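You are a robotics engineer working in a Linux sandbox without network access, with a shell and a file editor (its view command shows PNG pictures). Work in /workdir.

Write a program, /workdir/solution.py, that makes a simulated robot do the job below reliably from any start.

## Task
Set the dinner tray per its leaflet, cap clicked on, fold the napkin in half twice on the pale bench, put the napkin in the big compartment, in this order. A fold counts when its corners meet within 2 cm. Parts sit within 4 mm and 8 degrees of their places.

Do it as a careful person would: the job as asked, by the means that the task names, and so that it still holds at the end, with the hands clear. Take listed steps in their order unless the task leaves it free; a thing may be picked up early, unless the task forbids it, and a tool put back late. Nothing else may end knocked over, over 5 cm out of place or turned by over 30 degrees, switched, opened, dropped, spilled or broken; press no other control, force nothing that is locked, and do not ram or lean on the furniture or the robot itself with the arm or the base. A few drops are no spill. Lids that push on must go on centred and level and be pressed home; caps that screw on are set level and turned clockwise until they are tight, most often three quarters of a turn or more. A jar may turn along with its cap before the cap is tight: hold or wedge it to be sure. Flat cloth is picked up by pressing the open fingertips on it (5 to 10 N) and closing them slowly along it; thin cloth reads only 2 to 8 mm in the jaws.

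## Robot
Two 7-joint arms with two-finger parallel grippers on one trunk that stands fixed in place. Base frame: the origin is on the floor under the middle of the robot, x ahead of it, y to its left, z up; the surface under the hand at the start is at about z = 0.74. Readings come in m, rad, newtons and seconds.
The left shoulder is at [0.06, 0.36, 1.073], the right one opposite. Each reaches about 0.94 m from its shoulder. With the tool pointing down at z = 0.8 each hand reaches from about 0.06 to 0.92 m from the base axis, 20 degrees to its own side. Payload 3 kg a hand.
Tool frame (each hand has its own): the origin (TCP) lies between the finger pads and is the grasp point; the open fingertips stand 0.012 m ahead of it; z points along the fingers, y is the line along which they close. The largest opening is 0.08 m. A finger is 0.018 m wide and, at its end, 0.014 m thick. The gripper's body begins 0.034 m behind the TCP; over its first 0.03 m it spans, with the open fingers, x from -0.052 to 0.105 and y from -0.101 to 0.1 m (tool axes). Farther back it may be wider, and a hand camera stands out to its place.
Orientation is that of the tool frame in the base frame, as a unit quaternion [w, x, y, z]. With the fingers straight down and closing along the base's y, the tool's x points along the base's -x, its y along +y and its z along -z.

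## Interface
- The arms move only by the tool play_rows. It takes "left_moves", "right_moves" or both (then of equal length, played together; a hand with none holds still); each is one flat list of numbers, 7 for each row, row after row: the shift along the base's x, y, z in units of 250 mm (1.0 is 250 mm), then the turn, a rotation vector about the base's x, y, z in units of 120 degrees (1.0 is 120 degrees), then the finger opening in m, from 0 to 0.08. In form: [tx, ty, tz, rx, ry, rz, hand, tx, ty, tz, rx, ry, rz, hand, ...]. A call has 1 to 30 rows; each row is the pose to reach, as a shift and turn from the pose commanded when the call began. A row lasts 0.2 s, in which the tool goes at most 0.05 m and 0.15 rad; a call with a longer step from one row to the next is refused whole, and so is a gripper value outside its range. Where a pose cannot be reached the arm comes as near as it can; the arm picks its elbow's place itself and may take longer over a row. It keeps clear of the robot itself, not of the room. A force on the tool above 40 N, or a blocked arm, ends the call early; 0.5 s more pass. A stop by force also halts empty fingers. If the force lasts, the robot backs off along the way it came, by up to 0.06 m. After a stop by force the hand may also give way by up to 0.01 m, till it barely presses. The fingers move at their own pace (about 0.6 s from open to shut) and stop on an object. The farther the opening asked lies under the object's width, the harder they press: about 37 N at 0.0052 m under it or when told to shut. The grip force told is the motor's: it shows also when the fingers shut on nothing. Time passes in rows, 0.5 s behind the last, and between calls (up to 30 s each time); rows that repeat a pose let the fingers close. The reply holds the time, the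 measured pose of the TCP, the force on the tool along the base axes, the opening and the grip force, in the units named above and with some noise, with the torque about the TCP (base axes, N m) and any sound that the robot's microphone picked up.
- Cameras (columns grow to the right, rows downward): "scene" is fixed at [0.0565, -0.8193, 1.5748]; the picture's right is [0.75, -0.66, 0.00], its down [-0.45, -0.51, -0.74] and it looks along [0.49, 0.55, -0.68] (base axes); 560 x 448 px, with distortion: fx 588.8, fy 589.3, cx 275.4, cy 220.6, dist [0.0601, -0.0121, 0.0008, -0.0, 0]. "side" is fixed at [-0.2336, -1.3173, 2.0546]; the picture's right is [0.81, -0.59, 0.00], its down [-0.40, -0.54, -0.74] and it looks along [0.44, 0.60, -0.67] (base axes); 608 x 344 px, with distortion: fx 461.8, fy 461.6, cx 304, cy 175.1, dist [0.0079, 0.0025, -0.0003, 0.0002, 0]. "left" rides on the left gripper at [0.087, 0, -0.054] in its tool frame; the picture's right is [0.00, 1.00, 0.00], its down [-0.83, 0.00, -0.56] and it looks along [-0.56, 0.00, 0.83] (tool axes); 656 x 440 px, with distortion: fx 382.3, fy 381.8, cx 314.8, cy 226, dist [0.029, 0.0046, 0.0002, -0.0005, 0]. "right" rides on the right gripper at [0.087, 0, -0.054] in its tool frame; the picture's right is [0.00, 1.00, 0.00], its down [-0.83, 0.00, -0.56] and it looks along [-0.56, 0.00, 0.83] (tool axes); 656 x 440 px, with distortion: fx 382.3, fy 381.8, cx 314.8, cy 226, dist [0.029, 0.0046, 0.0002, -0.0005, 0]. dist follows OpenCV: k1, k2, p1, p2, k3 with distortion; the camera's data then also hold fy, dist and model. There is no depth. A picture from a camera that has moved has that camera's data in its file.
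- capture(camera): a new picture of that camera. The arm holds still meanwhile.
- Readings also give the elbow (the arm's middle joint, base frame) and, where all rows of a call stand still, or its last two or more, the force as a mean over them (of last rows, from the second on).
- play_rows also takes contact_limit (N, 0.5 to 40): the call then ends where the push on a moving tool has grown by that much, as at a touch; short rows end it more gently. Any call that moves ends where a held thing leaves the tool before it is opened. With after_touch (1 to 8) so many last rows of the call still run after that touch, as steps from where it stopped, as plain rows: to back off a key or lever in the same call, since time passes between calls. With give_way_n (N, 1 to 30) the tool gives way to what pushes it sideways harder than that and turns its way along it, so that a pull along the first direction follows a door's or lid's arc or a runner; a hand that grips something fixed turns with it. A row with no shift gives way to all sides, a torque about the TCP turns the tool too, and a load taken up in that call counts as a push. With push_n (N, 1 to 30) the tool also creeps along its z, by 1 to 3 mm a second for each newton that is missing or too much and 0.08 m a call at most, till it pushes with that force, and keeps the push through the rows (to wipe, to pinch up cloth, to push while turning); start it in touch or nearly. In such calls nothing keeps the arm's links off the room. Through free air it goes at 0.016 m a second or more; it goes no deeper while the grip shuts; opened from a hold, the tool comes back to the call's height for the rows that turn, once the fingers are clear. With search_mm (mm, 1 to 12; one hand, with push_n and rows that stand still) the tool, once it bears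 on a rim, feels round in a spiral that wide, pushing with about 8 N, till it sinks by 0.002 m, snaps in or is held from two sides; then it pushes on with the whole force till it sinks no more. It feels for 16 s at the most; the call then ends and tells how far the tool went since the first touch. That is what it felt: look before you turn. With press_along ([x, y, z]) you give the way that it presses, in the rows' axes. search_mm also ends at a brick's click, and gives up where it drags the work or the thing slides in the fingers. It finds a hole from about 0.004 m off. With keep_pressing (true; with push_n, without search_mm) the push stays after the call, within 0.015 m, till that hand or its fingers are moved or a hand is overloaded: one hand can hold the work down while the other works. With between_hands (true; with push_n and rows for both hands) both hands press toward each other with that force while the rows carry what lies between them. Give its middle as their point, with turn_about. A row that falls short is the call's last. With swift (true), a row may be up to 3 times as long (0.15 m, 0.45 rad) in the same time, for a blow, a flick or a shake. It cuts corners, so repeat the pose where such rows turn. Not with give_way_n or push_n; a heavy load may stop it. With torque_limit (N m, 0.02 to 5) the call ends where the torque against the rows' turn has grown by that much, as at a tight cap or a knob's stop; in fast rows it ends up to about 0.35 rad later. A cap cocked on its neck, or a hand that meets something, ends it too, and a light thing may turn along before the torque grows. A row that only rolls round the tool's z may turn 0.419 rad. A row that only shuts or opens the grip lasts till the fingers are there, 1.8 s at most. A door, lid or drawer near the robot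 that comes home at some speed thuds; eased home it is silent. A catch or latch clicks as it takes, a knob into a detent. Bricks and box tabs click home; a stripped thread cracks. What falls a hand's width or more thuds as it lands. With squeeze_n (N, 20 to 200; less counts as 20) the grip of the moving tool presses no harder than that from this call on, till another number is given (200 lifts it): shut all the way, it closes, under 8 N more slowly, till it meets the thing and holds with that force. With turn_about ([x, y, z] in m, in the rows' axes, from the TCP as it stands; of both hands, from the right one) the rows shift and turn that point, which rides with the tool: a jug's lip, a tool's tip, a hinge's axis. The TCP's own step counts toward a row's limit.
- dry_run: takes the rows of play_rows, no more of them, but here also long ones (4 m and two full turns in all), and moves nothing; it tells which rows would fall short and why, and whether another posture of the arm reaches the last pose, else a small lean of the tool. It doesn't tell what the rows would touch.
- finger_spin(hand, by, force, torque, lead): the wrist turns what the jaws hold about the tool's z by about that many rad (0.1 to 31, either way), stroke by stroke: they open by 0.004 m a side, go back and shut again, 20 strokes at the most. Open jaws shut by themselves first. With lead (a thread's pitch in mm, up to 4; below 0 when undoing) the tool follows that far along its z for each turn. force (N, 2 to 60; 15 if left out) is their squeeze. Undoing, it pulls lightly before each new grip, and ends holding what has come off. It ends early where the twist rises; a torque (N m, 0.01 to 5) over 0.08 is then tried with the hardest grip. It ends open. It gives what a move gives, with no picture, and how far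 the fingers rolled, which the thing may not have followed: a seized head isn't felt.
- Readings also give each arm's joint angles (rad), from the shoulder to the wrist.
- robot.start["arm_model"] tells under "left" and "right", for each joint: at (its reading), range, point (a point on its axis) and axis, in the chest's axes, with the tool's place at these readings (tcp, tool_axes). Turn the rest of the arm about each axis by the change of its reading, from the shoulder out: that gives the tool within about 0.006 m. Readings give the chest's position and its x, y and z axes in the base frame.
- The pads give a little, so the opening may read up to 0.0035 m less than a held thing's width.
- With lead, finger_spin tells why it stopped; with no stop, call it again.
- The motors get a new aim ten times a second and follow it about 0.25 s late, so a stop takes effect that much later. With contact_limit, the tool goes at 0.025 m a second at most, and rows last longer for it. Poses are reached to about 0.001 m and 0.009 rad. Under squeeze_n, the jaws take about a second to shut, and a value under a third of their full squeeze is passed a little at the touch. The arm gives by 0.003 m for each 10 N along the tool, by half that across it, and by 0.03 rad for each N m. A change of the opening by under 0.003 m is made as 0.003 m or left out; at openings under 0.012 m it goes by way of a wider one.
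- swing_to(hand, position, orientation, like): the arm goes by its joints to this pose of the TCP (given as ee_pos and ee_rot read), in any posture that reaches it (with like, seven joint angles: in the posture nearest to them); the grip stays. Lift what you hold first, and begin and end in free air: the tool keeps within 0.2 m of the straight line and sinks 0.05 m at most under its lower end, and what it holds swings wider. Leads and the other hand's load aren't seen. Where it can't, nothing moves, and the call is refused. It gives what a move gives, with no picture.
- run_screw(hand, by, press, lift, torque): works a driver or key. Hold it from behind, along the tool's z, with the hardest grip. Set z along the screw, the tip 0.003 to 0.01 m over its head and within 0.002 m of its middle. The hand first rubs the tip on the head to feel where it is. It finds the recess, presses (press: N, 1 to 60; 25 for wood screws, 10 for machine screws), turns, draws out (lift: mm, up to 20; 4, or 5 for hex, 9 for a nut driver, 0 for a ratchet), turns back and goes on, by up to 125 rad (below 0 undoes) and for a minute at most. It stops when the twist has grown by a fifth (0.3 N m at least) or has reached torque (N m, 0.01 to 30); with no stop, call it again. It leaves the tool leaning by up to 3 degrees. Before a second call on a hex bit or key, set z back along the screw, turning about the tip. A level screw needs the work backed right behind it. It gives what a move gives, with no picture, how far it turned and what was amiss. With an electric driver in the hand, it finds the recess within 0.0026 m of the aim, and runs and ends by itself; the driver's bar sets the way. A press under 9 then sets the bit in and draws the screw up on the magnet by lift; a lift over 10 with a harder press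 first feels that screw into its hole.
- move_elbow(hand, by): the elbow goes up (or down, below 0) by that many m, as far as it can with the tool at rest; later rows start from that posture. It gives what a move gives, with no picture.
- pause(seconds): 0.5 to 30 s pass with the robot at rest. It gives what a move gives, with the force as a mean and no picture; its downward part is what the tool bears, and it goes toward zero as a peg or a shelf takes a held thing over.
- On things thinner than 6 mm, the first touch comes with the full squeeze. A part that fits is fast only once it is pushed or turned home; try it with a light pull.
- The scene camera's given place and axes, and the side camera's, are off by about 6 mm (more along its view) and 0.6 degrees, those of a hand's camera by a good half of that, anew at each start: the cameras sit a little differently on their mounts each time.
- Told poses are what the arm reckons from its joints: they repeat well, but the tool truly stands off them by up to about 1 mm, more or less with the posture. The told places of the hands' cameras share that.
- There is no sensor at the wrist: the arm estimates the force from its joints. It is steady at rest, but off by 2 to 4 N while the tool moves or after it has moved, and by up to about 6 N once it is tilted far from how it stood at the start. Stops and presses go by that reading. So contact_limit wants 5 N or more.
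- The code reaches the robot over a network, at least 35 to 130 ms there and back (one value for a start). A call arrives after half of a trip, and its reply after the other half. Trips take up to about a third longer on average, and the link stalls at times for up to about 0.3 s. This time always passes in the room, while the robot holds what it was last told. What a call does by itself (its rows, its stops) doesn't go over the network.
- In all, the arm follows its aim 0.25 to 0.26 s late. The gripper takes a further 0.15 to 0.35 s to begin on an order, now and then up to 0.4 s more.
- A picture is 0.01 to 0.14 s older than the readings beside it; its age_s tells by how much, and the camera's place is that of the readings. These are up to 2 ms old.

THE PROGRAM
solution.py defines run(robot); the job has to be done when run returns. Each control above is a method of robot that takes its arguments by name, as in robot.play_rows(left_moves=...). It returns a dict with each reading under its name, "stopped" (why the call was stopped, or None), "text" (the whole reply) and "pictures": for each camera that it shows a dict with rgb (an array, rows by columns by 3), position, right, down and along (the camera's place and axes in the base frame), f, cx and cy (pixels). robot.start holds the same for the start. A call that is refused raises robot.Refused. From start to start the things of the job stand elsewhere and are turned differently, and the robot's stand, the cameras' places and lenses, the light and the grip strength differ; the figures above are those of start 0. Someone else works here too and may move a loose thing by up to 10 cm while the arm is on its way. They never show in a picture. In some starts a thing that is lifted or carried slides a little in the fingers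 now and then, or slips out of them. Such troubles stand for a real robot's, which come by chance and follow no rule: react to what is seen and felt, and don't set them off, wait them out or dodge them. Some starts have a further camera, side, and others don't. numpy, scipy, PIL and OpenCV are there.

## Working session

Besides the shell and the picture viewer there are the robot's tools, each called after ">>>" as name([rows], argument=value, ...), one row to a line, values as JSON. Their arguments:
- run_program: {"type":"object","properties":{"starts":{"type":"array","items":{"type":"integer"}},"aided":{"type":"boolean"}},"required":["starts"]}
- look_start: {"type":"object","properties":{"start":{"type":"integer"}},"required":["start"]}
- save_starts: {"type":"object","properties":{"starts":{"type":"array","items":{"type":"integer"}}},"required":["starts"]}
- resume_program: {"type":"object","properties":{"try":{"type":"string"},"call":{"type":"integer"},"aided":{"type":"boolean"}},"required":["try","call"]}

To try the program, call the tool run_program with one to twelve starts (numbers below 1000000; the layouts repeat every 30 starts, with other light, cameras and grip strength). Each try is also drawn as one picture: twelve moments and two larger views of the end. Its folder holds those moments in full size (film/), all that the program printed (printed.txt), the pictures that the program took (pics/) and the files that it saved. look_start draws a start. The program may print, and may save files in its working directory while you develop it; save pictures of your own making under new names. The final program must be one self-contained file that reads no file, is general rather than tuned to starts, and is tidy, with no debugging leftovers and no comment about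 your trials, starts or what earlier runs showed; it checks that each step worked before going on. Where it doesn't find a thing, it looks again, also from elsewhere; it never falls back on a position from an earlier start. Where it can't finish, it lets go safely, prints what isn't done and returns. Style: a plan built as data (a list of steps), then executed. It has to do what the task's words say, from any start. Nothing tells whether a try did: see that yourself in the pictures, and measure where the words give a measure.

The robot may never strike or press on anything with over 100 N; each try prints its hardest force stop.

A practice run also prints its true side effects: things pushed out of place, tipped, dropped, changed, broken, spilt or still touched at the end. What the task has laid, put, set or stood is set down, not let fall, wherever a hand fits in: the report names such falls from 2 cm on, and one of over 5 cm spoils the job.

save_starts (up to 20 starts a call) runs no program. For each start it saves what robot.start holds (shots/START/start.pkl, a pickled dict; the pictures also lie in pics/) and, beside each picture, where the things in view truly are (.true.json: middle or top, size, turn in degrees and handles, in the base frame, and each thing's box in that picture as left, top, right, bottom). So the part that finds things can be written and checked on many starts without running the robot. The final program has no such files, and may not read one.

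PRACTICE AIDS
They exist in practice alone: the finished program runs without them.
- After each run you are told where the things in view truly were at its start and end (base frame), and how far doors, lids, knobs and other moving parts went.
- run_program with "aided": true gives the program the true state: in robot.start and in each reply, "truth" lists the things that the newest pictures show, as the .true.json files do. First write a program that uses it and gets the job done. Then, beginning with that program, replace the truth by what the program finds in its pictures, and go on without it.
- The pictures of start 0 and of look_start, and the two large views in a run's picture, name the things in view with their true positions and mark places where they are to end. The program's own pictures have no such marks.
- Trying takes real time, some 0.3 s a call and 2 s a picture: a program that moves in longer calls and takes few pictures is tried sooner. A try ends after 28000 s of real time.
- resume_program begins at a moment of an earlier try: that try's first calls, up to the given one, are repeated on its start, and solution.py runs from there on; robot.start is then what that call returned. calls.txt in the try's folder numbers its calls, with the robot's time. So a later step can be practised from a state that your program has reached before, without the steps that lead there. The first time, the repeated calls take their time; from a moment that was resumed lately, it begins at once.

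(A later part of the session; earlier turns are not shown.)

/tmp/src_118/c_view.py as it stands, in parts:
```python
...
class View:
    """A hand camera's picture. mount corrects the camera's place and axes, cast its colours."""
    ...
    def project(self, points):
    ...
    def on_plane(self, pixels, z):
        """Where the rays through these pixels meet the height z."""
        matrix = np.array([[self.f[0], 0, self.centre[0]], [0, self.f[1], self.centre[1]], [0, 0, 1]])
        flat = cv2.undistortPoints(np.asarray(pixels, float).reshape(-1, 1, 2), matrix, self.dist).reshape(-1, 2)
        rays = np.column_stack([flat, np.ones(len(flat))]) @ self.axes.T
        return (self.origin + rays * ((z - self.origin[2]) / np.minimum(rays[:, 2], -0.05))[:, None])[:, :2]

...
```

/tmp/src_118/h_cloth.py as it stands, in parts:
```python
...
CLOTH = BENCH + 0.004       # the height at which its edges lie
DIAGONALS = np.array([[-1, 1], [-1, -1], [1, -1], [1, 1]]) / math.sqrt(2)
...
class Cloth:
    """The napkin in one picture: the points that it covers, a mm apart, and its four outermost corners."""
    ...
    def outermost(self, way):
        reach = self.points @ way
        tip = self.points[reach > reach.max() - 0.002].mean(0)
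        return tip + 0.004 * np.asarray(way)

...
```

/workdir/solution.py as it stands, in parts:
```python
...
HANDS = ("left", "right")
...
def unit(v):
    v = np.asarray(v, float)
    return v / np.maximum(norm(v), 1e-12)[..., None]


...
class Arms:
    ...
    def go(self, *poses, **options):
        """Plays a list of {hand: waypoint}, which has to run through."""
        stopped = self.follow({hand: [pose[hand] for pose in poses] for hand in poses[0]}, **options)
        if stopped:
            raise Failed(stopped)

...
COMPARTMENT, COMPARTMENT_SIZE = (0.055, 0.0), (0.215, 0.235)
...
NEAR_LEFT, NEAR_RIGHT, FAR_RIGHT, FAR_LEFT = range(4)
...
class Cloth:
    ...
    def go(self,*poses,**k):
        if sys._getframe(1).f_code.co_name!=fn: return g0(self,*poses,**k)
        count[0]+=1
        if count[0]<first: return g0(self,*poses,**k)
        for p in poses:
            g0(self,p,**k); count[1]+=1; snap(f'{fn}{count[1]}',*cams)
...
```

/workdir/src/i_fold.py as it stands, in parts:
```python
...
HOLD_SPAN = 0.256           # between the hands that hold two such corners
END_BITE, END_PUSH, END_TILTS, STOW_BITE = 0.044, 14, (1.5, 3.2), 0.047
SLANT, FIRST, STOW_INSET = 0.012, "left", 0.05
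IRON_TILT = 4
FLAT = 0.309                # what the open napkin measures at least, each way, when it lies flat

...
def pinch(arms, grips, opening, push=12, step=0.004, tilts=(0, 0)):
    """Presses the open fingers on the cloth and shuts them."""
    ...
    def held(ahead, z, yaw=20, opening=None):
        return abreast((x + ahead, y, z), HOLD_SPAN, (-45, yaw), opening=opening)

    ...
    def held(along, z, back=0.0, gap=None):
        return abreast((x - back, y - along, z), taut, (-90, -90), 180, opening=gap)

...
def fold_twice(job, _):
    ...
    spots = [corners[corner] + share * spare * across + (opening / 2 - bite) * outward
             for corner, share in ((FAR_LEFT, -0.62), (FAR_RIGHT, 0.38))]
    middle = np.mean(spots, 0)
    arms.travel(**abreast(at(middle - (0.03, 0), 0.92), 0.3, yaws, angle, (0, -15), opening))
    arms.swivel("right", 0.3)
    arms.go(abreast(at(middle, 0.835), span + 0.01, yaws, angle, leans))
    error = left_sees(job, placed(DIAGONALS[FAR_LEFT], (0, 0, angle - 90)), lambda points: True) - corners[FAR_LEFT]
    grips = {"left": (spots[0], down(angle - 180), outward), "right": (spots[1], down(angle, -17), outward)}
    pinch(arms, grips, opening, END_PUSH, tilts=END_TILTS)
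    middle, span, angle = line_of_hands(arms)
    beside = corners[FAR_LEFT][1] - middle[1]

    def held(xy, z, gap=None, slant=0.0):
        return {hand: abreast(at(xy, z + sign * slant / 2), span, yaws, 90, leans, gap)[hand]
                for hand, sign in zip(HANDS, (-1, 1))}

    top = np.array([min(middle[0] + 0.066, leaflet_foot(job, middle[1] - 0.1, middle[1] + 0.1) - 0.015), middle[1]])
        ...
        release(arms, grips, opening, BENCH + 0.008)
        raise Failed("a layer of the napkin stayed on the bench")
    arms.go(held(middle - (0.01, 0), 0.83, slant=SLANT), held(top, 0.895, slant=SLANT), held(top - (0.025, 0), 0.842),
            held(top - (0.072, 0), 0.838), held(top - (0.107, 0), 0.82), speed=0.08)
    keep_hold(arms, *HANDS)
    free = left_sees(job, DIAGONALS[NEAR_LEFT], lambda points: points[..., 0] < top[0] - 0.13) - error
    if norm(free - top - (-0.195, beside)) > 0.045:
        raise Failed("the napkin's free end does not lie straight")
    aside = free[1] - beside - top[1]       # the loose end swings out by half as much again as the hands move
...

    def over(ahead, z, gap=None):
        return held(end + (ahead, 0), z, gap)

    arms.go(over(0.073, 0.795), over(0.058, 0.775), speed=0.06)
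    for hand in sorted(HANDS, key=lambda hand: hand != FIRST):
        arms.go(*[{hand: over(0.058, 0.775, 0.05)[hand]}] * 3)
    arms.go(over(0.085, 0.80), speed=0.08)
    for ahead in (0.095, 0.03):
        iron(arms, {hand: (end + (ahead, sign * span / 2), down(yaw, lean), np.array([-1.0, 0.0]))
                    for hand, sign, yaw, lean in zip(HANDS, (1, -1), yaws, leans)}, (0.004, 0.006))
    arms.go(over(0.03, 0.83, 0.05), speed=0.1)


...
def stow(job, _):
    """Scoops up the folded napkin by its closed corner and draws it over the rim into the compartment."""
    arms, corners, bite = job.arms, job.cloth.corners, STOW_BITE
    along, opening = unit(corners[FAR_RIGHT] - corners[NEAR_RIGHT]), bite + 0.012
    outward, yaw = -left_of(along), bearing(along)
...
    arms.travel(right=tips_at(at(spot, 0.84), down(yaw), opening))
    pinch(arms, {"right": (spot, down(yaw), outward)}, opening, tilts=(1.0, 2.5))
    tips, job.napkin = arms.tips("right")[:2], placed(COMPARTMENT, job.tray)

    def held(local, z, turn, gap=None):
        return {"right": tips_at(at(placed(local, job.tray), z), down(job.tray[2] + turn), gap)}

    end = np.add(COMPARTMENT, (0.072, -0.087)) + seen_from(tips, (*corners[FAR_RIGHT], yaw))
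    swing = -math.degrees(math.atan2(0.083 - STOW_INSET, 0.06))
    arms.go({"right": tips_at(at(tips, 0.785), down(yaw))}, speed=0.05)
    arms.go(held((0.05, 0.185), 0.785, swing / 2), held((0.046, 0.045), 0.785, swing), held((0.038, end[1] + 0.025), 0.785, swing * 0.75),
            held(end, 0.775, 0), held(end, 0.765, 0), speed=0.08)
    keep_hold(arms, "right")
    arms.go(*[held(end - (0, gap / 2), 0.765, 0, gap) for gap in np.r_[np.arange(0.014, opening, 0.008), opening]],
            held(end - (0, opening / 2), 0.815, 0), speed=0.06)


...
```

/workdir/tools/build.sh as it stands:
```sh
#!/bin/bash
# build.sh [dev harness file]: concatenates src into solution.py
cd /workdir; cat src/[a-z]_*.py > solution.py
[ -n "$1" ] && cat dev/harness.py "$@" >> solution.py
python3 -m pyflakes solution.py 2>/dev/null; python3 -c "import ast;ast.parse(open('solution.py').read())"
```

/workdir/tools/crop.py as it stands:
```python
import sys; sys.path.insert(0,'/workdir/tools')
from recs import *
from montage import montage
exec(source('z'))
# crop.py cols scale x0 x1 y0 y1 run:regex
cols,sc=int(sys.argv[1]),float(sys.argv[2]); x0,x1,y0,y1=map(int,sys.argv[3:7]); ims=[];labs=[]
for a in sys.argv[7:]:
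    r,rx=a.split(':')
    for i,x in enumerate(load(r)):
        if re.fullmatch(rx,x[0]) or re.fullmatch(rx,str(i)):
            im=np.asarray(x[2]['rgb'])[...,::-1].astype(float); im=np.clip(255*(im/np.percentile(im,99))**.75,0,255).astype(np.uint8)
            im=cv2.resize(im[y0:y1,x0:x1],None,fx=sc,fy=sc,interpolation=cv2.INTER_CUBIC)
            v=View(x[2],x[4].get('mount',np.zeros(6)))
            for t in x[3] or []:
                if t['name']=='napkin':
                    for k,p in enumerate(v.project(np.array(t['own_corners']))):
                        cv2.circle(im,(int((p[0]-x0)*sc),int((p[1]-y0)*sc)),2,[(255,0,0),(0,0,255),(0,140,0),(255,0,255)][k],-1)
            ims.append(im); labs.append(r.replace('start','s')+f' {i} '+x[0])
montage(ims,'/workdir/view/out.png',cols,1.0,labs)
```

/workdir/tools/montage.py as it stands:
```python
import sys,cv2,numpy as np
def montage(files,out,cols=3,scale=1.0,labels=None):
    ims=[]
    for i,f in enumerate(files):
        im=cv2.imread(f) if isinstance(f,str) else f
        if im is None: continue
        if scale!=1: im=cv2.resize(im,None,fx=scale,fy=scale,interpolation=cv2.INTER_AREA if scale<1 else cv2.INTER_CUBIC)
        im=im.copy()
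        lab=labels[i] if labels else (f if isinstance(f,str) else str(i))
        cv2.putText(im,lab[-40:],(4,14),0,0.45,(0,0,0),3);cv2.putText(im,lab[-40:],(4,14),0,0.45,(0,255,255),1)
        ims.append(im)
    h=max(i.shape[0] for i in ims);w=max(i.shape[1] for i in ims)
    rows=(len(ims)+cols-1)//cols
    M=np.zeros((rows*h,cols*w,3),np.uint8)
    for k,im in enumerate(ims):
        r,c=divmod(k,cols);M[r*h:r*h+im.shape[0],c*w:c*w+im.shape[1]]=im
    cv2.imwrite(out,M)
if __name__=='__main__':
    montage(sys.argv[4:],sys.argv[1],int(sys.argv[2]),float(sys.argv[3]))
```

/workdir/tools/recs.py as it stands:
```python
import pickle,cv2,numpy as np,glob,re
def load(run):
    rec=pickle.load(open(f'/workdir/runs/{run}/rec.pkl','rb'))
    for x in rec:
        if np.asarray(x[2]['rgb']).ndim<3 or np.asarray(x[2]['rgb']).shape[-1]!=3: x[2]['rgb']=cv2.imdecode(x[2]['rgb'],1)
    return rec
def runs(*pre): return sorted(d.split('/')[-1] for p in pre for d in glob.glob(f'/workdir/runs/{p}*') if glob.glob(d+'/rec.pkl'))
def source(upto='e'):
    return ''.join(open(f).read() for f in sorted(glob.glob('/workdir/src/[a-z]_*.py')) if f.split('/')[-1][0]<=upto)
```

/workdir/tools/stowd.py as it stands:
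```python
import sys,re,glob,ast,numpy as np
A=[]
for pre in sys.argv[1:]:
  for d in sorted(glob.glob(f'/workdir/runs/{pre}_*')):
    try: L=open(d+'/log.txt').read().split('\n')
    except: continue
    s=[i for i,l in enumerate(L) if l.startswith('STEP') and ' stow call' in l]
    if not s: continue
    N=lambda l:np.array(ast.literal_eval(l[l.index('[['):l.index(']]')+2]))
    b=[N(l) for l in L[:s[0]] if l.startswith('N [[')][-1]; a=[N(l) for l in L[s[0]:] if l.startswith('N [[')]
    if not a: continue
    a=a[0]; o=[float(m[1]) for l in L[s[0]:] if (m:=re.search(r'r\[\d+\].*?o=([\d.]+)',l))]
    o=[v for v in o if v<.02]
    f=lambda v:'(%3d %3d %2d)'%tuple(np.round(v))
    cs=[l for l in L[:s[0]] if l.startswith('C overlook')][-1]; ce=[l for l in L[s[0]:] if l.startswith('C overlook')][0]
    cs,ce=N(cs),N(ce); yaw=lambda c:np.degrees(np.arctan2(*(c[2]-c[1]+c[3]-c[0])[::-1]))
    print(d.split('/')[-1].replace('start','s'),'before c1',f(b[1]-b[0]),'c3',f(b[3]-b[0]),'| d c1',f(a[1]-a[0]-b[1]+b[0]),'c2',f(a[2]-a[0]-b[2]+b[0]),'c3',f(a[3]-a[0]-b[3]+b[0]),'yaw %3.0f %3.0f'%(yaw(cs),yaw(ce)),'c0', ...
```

```bash
cd /workdir
cat > /tmp/w/fe.py <<'E'
import sys; sys.path.insert(0,'/workdir/tools')
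from recs import *
exec(source('z'))
def tc(x): return np.array([t for t in x[3] if t['name']=='napkin'][0]['own_corners'])
f=lambda v:'('+' '.join('%3d'%a for a in np.round(np.array(v)*1000))+')'
out=[]
for r in runs('116','117','119'):
    R=load(r); ks=[i for i,x in enumerate(R) if x[0]=='left_sees']
    if len(ks)<3 or r.endswith('157'): continue
    k0,k2=ks[-3],ks[-1]; ko=[i for i,x in enumerate(R[:k0]) if x[0]=='see_napkin'][-1]
    V=lambda x:View(x[2],x[4]['mount'] if x[1]=='right' else np.zeros(6),x[4]['cast'],x[4][x[1]+'_opening'])
    vo,v0,v2=V(R[ko]),V(R[k0]),V(R[k2]); Co,C0,C2=tc(R[ko]),tc(R[k0]),tc(R[k2])
    co=Cloth(vo,lambda p:p[...,0]>.298)
    c0=Cloth(v0,lambda p:p[...,0]>.298); far=c0.outermost(DIAGONALS[3])
    H=np.array(R[k2][4]['left_ee_pos'])
    c2=Cloth(v2,lambda p:(p[...,0]>.298)&(p[...,0]<H[0]-0.023)); fr=c2.outermost(DIAGONALS[0])
    app=v2.on_plane(v2.project(C2[0]),CLOTH)[0]
    print(r[:3],r[-3:],'z0 %2d'%(Co[0,2]*1000-740),'%2d'%(C2[0,2]*1000-740),'R err c0',f(co.corners[0]-Co[0,:2]),'c3',f(co.corners[3]-Co[3,:2]),'L far',f(far-C0[3,:2]),'L free',f(fr-C2[0,:2]),'parallax',f(app-C2[0,:2]),'rest',f(fr-app),'used',f(fr-far+co.corners[3]-C2[0,:2]))
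    out.append(np.r_[fr-C2[0,:2],app-C2[0,:2],fr-app,fr-far+co.corners[3]-C2[0,:2],fr-far+co.corners[3]-app]*1000)
o=np.array(out); print('raw, parallax, rest, used, used-parallax\n',o.mean(0).round(1),'\n',o.std(0).round(1))
E
python3 /tmp/w/fe.py
```

```text
116 150 z0 11 12 R err c0 ( -4   1) c3 (  4  -4) L far (  6   1) L free ( -7  -1) parallax ( -7  -4) rest (  0   3) used ( -9  -6)
116 151 z0  8  7 R err c0 ( -9   2) c3 (  3  -2) L far (  1  -1) L free ( -5  -3) parallax ( -3  -2) rest ( -2  -1) used ( -3  -4)
116 152 z0 -20  3 R err c0 ( 29  -5) c3 (  2  -1) L far (  1   4) L free ( -2   1) parallax (  1   0) rest ( -3   1) used ( -1  -4)
116 158 z0  4  5 R err c0 ( -1  -1) c3 (  2  -2) L far (  2   0) L free ( -6  -2) parallax ( -1  -1) rest ( -5  -1) used ( -7  -3)
116 160 z0 14 14 R err c0 ( -7   4) c3 (  3   0) L far (  0   1) L free (-11  -4) parallax ( -9  -6) rest ( -2   2) used ( -8  -4)
116 161 z0  2  2 R err c0 (  0   0) c3 (  2  -2) L far ( -1   4) L free ( -9   5) parallax (  1   1) rest (-10   4) used ( -6  -2)
116 162 z0 -37  1 R err c0 ( 23  -1) c3 (  4  -2) L far (  3   4) L free (  1   2) parallax (  2   1) rest ( -2   1) used (  1  -4)
116 163 z0  4  5 R err c0 (  0   1) c3 (  3   1) L far (  2   3) L free ( -7  -1) parallax ( -1  -1) rest ( -6  -1) used ( -6  -3)
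116 165 z0  1  1 R err c0 (  3   1) c3 (  4   1) L far (  4  -3) L free (  3   0) parallax (  2   1) rest (  1  -1) used (  2   4)
116 167 z0 -10  3 R err c0 ( 29   0) c3 (  3  -1) L far (  3   3) L free (  3   3) parallax (  1   0) rest (  2   2) used (  3  -1)
116 182 z0 -18 12 R err c0 ( 31   1) c3 (  3  -2) L far (  1   6) L free ( -5   3) parallax ( -7  -4) rest (  2   7) used ( -2  -6)
116 192 z0 -39  3 R err c0 ( 24  -5) c3 (  3  -2) L far (  3   1) L free (  2  -1) parallax (  1   0) rest (  1  -1) used (  2  -3)
117 153 z0  3  3 R err c0 ( -1   1) c3 (  2   0) L far (  4   3) L free ( -2   4) parallax (  1   0) rest ( -3   3) used ( -4   1)
117 154 z0  5  6 R err c0 ( -1   0) c3 (  4  -1) L far (  3  -2) L free ( -3  -5) parallax ( -2  -1) rest ( -1  -4) used ( -2  -4)
117 155 z0  5  5 R err c0 ( -2   2) c3 (  2  -1) L far (  8   0) L free (  1  -2) parallax ( -1   0) rest (  2  -2) used ( -5  -4)
117 156 z0  4  4 R err c0 (  1   0) c3 (  4   0) L far (  5   2) L free (  2   0) parallax (  0   0) rest (  2   0) used (  1  -2)
117 159 z0  3  3 R err c0 (  1   2) c3 (  3   0) L far (  4   0) L free ( -1  -3) parallax (  1   0) rest ( -2  -4) used ( -2  -3)
117 164 z0  5  6 R err c0 (  0   1) c3 (  3  -1) L far (  0   4) L free ( -2   0) parallax ( -2  -1) rest (  0   1) used (  2  -4)
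117 166 z0  1  1 R err c0 (  1   0) c3 (  3   2) L far (  8   2) L free (  4   0) parallax (  2   2) rest (  2  -1) used ( -1   1)
117 168 z0  4  5 R err c0 ( -1  -2) c3 (  4  -3) L far (  2  -3) L free ( -4  -4) parallax ( -1   0) rest ( -3  -4) used ( -2  -5)
117 170 z0  1  1 R err c0 (  0  -5) c3 (  2   0) L far (  0   0) L free ( -1   1) parallax (  2   1) rest ( -4   0) used (  0   1)
117 197 z0 -17  1 R err c0 ( 24   0) c3 (  3   0) L far (  5   1) L free (  2   3) parallax (  2   2) rest (  0   1) used (  0   1)
117 212 z0 -19  4 R err c0 ( 31   0) c3 (  5  -1) L far (  5  -2) L free ( -2   1) parallax (  0   0) rest ( -2   1) used ( -3   2)
119 180 z0  1  1 R err c0 (  0   1) c3 (  3  -1) L far (  2   3) L free ( -2   4) parallax (  2   2) rest ( -4   2) used (  0  -1)
119 181 z0  2  3 R err c0 ( -1  -1) c3 (  1  -2) L far (  1   1) L free (  2  -1) parallax (  1   1) rest (  1  -2) used (  1  -4)
119 183 z0  6  6 R err c0 (  2   0) c3 (  4  -1) L far (  4   5) L free (  5   1) parallax ( -2  -1) rest (  6   3) used (  5  -5)
119 184 z0  8  8 R err c0 ( -2   1) c3 (  1   2) L far (  6   5) L free (  0  -2) parallax ( -3  -3) rest (  3   0) used ( -5  -5)
119 185 z0  7  7 R err c0 ( -2  -3) c3 (  2  -2) L far (  1   5) L free ( -4   0) parallax ( -2  -2) rest ( -2   1) used ( -3  -7)
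119 186 z0  2  2 R err c0 (  0  -2) c3 (  2  -1) L far ( -3  -3) L free ( -3  -5) parallax (  1   1) rest ( -4  -7) used (  2  -3)
119 187 z0  5  6 R err c0 ( -2   3) c3 (  1   2) L far (  1   0) L free ( -2  -2) parallax ( -2  -1) rest ( -1  -1) used ( -3   0)
119 188 z0  6  7 R err c0 (  1   1) c3 (  3  -1) L far (  5   2) L free ( -2  -1) parallax ( -2  -2) rest (  0   0) used ( -4  -5)
119 189 z0  4  6 R err c0 ( -1   0) c3 (  2  -1) L far (  6  12) L free ( -5  11) parallax ( -2  -1) rest ( -4  13) used ( -9  -2)
119 191 z0  1  1 R err c0 (  4  -2) c3 (  4  -1) L far (  1   6) L free ( -1   6) parallax (  2   2) rest ( -3   4) used (  2  -1)
119 193 z0  5  5 R err c0 (  1   0) c3 (  3   1) L far (  3   4) L free (  2   1) parallax ( -1  -1) rest (  3   1) used (  1  -3)
119 227 z0 -11  7 R err c0 ( 31   0) c3 (  3  -1) L far (  1   6) L free ( -5   2) parallax ( -3  -2) rest ( -2   4) used ( -2  -5)
raw, parallax, rest, used, used-parallax
 [-1.8  0.2 -0.7 -0.5 -1.1  0.7 -1.9 -2.6 -1.2 -2.2] 
 [3.7 3.3 2.7 1.8 3.1 3.3 3.4 2.5 2.9 2. ]
```

```bash
cd /workdir; python3 tools/stowd.py 119 | cut -c1-190; python3 tools/crop.py 7 0.28 0 656 0 440 119_start{180,183,187,185,188}:'stow.*' 119_start180:zzz >/dev/null; python3 - <<'E'
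import sys; sys.path.insert(0,'/workdir/tools')
from recs import *
from montage import montage
ims=[];labs=[]
for s in (180,183,187,185,188):
    R=load(f'119_start{s}')
    for x in R[-7:]:
        im=np.asarray(x[2]['rgb'])[...,::-1].astype(float); im=np.clip(255*(im/np.percentile(im,99))**.75,0,255).astype(np.uint8)
        if x[0]=='see_napkin': im=cv2.resize(im[20:360,75:582],(656,440))
        ims.append(im); labs.append(f'{s} {x[0]}')
montage(ims,'/workdir/view/out.png',7,0.29,labs)
E
```

```text
119_s180 before c1 (  4  -7  0) c3 (  2  -2  8) | d c1 (  1   3  0) c2 ( -3  -8  0) c3 ( -3 -10  0) yaw   0  -3 c0 [477 -90] [ 502 -445] o [0.0083, 0.0067, 0.0066, 0.0042]
119_s181 before c1 (  6  -8 -1) c3 (  7  10  9) | d c1 ( -1   3  0) c2 ( -4   6 -8) c3 ( -4   1 -7) yaw  -7   1 c0 [470 -75] [ 484 -470] o [0.0069, 0.0035, 0.0032, 0.0032]
119_s183 before c1 (  6  -7 -1) c3 (  9   3 -1) | d c1 (  3   4  1) c2 ( -5  -8  0) c3 ( -6 -10  2) yaw  -5  -2 c0 [478 -57] [ 494 -450] o [0.0034, 0.0034, 0.0034, 0.0034]
119_s184 before c1 (  5  -6  0) c3 ( -2  -5  9) | d c1 (  3   4 -1) c2 (  1  -1 -1) c3 (  1  -2  0) yaw   1   1 c0 [474 -93] [ 493 -452] o [0.0079, 0.0062, 0.0059, 0.0059]
119_s185 before c1 (  2  -9 -1) c3 (  1 -13  2) | d c1 (  2   5  0) c2 (  0  -1 -3) c3 (  1   0 -2) yaw  -1   0 c0 [481 -78] [ 492 -448] o [0.0071, 0.0061, 0.006, 0.006]
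119_s186 before c1 (  5  -8  0) c3 (  6  -4 11) | d c1 (  1   4  0) c2 (  0   4  0) c3 (  0   1  0) yaw   1   1 c0 [475 -80] [ 490 -444] o [0.0072, 0.0034, 0.0034, 0.0034]
119_s187 before c1 (  6  -7 -2) c3 (  1   1  4) | d c1 (  2   3  1) c2 (  2  -7  0) c3 (  0  -9  2) yaw  -1   1 c0 [473 -89] [ 489 -451] o [0.0074, 0.0026, 0.0026, 0.0026]
119_s188 before c1 (  3  -8 -1) c3 ( -1   3  9) | d c1 (  1   2  0) c2 (  0  -1  0) c3 ( -1  -1  0) yaw  -6   0 c0 [481 -60] [ 489 -458] o [0.0042, 0.0042, 0.0042, 0.0042]
119_s189 before c1 (  4 -10 -1) c3 ( -3   9  5) | d c1 (  0   4  1) c2 ( -1   0  0) c3 (  0  -2  2) yaw  -4  -3 c0 [474 -66] [ 493 -457] o [0.0044, 0.0044, 0.0044, 0.0044]
119_s191 before c1 (  2  -9  0) c3 ( 14  15  4) | d c1 (  1   4  0) c2 ( -3   1  0) c3 ( -1  -2  1) yaw  -6  -6 c0 [482 -58] [ 492 -465] o [0.0089, 0.005, 0.005, 0.005]
119_s193 before c1 (  4 -10  0) c3 (  4   8  6) | d c1 (  2   6  0) c2 ( -2  -1  4) c3 ( -1  -3  5) yaw  -6   3 c0 [472 -62] [ 482 -465] o [0.0083, 0.007, 0.007, 0.007]
119_s227 before c1 (  7 -10 -3) c3 (  4  10  0) | d c1 (  0   3 -1) c2 ( -2   2 -1) c3 ( -1   0  0) yaw  -5   0 c0 [420 -82] [ 484 -468] o [0.0064, 0.0052, 0.0052, 0.0052]
```

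View /workdir/view/out.png

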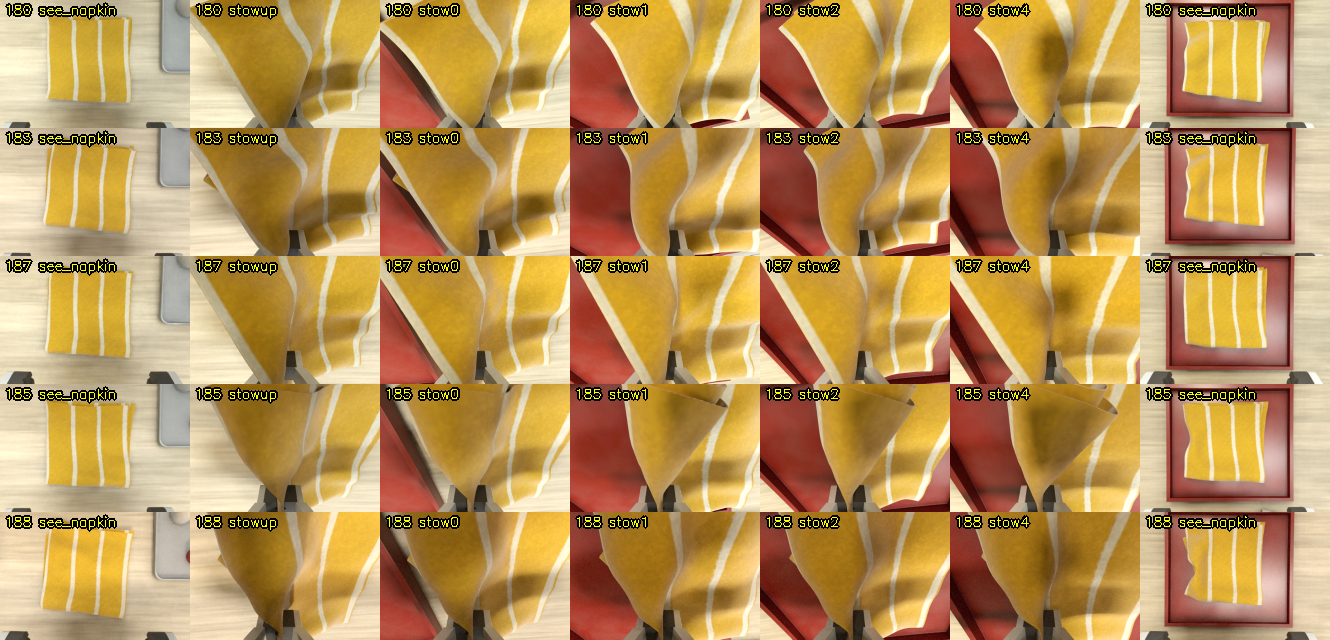

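```bash
cd /workdir; python3 - <<'E'
p='/workdir/src/i_fold.py'; s=open(p).read()
def rep(a,b):
    global s
    assert s.count(a)==1,a
    s=s.replace(a,b)
rep('''END_BITE, END_PUSH, END_TILTS, STOW_BITE = 0.044, 14, (1.5, 3.2), 0.047
SLANT, FIRST, STOW_INSET = 0.012, "left", 0.05
IRON_TILT = 4
''','''END_BITE = 0.044            # how much of the strip's end the fingers scoop up
SIDE_BITE = 0.047           # how much of the folded napkin's side they do
SLANT = 0.018               # how much higher the strip's stiffer, creased side is lifted, so that it follows straight
IRON_TILT = 4
''')
rep("pinch(arms, grips, opening, END_PUSH, tilts=END_TILTS)","pinch(arms, grips, opening, 14, tilts=(1.5, 3.2))")
rep('''    aside = free[1] - beside - top[1]       # the loose end swings out by half as much again as the hands move
    end, job.napkin = np.array([free[0] - 0.011, top[1] + 0.005 + aside / 1.3]), free + (0.08, -0.08)
''','''    end = np.array([free[0] - 0.014, top[1] - 0.002 + 0.85 * (free[1] - beside - top[1])])
    job.napkin = free + (0.08, -0.08)
''')
rep('''    for hand in sorted(HANDS, key=lambda hand: hand != FIRST):
''','''    for hand in ("right", "left"):          # one after the other: the taut hem springs toward the hand that opens last
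''')
rep('''    """Scoops up the folded napkin by its closed corner and draws it over the rim into the compartment."""
    arms, corners, bite = job.arms, job.cloth.corners, STOW_BITE
    along, opening = unit(corners[FAR_RIGHT] - corners[NEAR_RIGHT]), bite + 0.012
''','''    """Scoops up the folded napkin near its closed corner and draws it slantwise over the rim into the compartment."""
    arms, corners = job.arms, job.cloth.corners
    along, opening = unit(corners[FAR_RIGHT] - corners[NEAR_RIGHT]), SIDE_BITE + 0.012
''')
rep("spot = corners[FAR_RIGHT] - STOW_INSET * along + (opening / 2 - bite - 0.002) * outward","spot = corners[FAR_RIGHT] - 0.053 * along + (opening / 2 - SIDE_BITE - 0.002) * outward")
rep("end = np.add(COMPARTMENT, (0.072, -0.087)) +","end = np.add(COMPARTMENT, (0.077, -0.082)) +")
rep('''    swing = -math.degrees(math.atan2(0.083 - STOW_INSET, 0.06))
''','')
rep('''    arms.go(held((0.05, 0.185), 0.785, swing / 2), held((0.046, 0.045), 0.785, swing), held((0.038, end[1] + 0.025), 0.785, swing * 0.75),
            held(end, 0.775, 0), held(end, 0.765, 0), speed=0.08)''','''    arms.go(held((0.05, 0.185), 0.785, -14), held((0.046, 0.045), 0.785, -27), held(end + (-0.038, 0.025), 0.785, -20),
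            held(end, 0.775, 0), held(end, 0.765, 0), speed=0.08)''')
open(p,'w').write(s)
E
tools/build.sh; grep -n "STOW_\|FIRST\|END_PUSH\|END_TILTS" solution.py; awk 'length>125' solution.py | cut -c1-140; sed -n '/^def fold_twice/,/^def check_fold_twice/p' solution.py | tail -42
```

```text
    arms.swivel("right", 0.3)
    arms.go(abreast(at(middle, 0.835), span + 0.01, yaws, angle, leans))
    error = left_sees(job, placed(DIAGONALS[FAR_LEFT], (0, 0, angle - 90)), lambda points: True) - corners[FAR_LEFT]
    grips = {"left": (spots[0], down(angle - 180), outward), "right": (spots[1], down(angle, -17), outward)}
    pinch(arms, grips, opening, 14, tilts=(1.5, 3.2))
    middle, span, angle = line_of_hands(arms)
    beside = corners[FAR_LEFT][1] - middle[1]

    def held(xy, z, gap=None, slant=0.0):
        return {hand: abreast(at(xy, z + sign * slant / 2), span, yaws, 90, leans, gap)[hand]
                for hand, sign in zip(HANDS, (-1, 1))}

    top = np.array([min(middle[0] + 0.066, leaflet_foot(job, middle[1] - 0.1, middle[1] + 0.1) - 0.015), middle[1]])
    raised = abreast(at(middle - 0.008 * outward, 0.765), span, yaws, angle, (-7, -17))
    arms.go(raised, held(middle - (0.04, 0), 0.80), speed=0.08)
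    if (left_sees(job, outward, lambda points: True) - middle) @ outward > 0.005:
        arms.go(raised, speed=0.08)
        release(arms, grips, opening, BENCH + 0.008)
        raise Failed("a layer of the napkin stayed on the bench")
    arms.go(held(middle - (0.01, 0), 0.83, slant=SLANT), held(top, 0.895, slant=SLANT), held(top - (0.025, 0), 0.842),
            held(top - (0.072, 0), 0.838), held(top - (0.107, 0), 0.82), speed=0.08)
    keep_hold(arms, *HANDS)
    free = left_sees(job, DIAGONALS[NEAR_LEFT], lambda points: points[..., 0] < top[0] - 0.13) - error
    if norm(free - top - (-0.195, beside)) > 0.045:
        raise Failed("the napkin's free end does not lie straight")
    end = np.array([free[0] - 0.014, top[1] - 0.002 + 0.85 * (free[1] - beside - top[1])])
    job.napkin = free + (0.08, -0.08)

    def over(ahead, z, gap=None):
        return held(end + (ahead, 0), z, gap)

    arms.go(over(0.073, 0.795), over(0.058, 0.775), speed=0.06)
    for hand in ("right", "left"):          # one after the other: the taut hem springs toward the hand that opens last
        arms.go(*[{hand: over(0.058, 0.775, 0.05)[hand]}] * 3)
    arms.go(over(0.085, 0.80), speed=0.08)
    for ahead in (0.095, 0.03):
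        iron(arms, {hand: (end + (ahead, sign * span / 2), down(yaw, lean), np.array([-1.0, 0.0]))
                    for hand, sign, yaw, lean in zip(HANDS, (1, -1), yaws, leans)}, (0.004, 0.006))
    arms.go(over(0.03, 0.83, 0.05), speed=0.1)


def check_fold_twice(job, result):
```

```bash
cd /workdir; ls; wc -l solution.py; python3 -c "import ast;ast.parse(open('solution.py').read())"; cat tools/gaps.py; diff solution.py dev/clean_118.py
```

```text
dev
pics
runs
shots
solution.py
src
start0
tools
variant
view
1693 solution.py
import sys,itertools,numpy as np,re
for line in sys.stdin:
    if not line.strip(): continue
    s,rest=line.split(None,1); C=np.array(eval(rest))*1000
    d={f'{i}{j}':np.linalg.norm(C[i]-C[j]) for i,j in itertools.combinations(range(4),2)}
    h={f'{i}{j}':np.linalg.norm(C[i,:2]-C[j,:2]) for i,j in itertools.combinations(range(4),2)}
    print(s,'max3d',round(max(d.values()),1),'max2d',round(max(h.values()),1),{k:round(v) for k,v in d.items()},'c1',(C[1]-C[0]).round(),'c2',(C[2]-C[0]).round(),'c3',(C[3]-C[0]).round())
1287,1289c1287
< END_BITE = 0.044            # how much of the strip's end the fingers scoop up
< SIDE_BITE = 0.047           # how much of the folded napkin's side they do
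< SLANT = 0.018               # how much higher the strip's stiffer, creased side is lifted, so that it follows straight
---
> END_BITE, END_PUSH, END_TILTS, STOW_BITE = 0.044, 14, (1.5, 3.2), 0.047
1565c1563
<     pinch(arms, grips, opening, 14, tilts=(1.5, 3.2))
---
>     pinch(arms, grips, opening, END_PUSH, tilts=END_TILTS)
1569,1571c1567,1568
<     def held(xy, z, gap=None, slant=0.0):
<         return {hand: abreast(at(xy, z + sign * slant / 2), span, yaws, 90, leans, gap)[hand]
<                 for hand, sign in zip(HANDS, (-1, 1))}
---
>     def held(xy, z, gap=None):
>         return abreast(at(xy, z), span, yaws, 90, leans, gap)
1580c1577
<     arms.go(held(middle - (0.01, 0), 0.83, slant=SLANT), held(top, 0.895, slant=SLANT), held(top - (0.025, 0), 0.842),
---
>     arms.go(held(middle - (0.01, 0), 0.83), held(top, 0.895), held(top - (0.025, 0), 0.842),
1586,1587c1583,1584
<     end = np.array([free[0] - 0.014, top[1] - 0.002 + 0.85 * (free[1] - beside - top[1])])
<     job.napkin = free + (0.08, -0.08)
---
>     aside = free[1] - beside - top[1]       # the loose end swings out by half as much again as the hands move
>     end, job.napkin = np.array([free[0] - 0.010, top[1] + 0.0075 + aside / 1.5]), free + (0.08, -0.08)
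1593,1594c1590
<     for hand in ("right", "left"):          # one after the other: the taut hem springs toward the hand that opens last
<         arms.go(*[{hand: over(0.058, 0.775, 0.05)[hand]}] * 3)
---
>     arms.go(*[over(0.058, 0.775, 0.05)] * 4)
1622,1624c1618,1620
<     """Scoops up the folded napkin near its closed corner and draws it slantwise over the rim into the compartment."""
<     arms, corners = job.arms, job.cloth.corners
<     along, opening = unit(corners[FAR_RIGHT] - corners[NEAR_RIGHT]), SIDE_BITE + 0.012
---
>     """Scoops up the folded napkin by its closed corner and draws it over the rim into the compartment."""
>     arms, corners, bite = job.arms, job.cloth.corners, STOW_BITE
>     along, opening = unit(corners[FAR_RIGHT] - corners[NEAR_RIGHT]), bite + 0.012
1626c1622
<     spot = corners[FAR_RIGHT] - 0.053 * along + (opening / 2 - SIDE_BITE - 0.002) * outward
---
>     spot = corners[FAR_RIGHT] - 0.033 * along + (opening / 2 - bite - 0.002) * outward
1634c1630
<     end = np.add(COMPARTMENT, (0.077, -0.082)) + seen_from(tips, (*corners[FAR_RIGHT], yaw))
---
>     end = np.add(COMPARTMENT, (0.072, -0.09)) + seen_from(tips, (*corners[FAR_RIGHT], yaw))
1636c1632
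<     arms.go(held((0.05, 0.185), 0.785, -14), held((0.046, 0.045), 0.785, -27), held(end + (-0.038, 0.025), 0.785, -20),
---
>     arms.go(held((0.054, 0.185), 0.785, -20), held((0.049, 0.045), 0.785, -40), held(end + (-0.055, 0.035), 0.785, -30),
```

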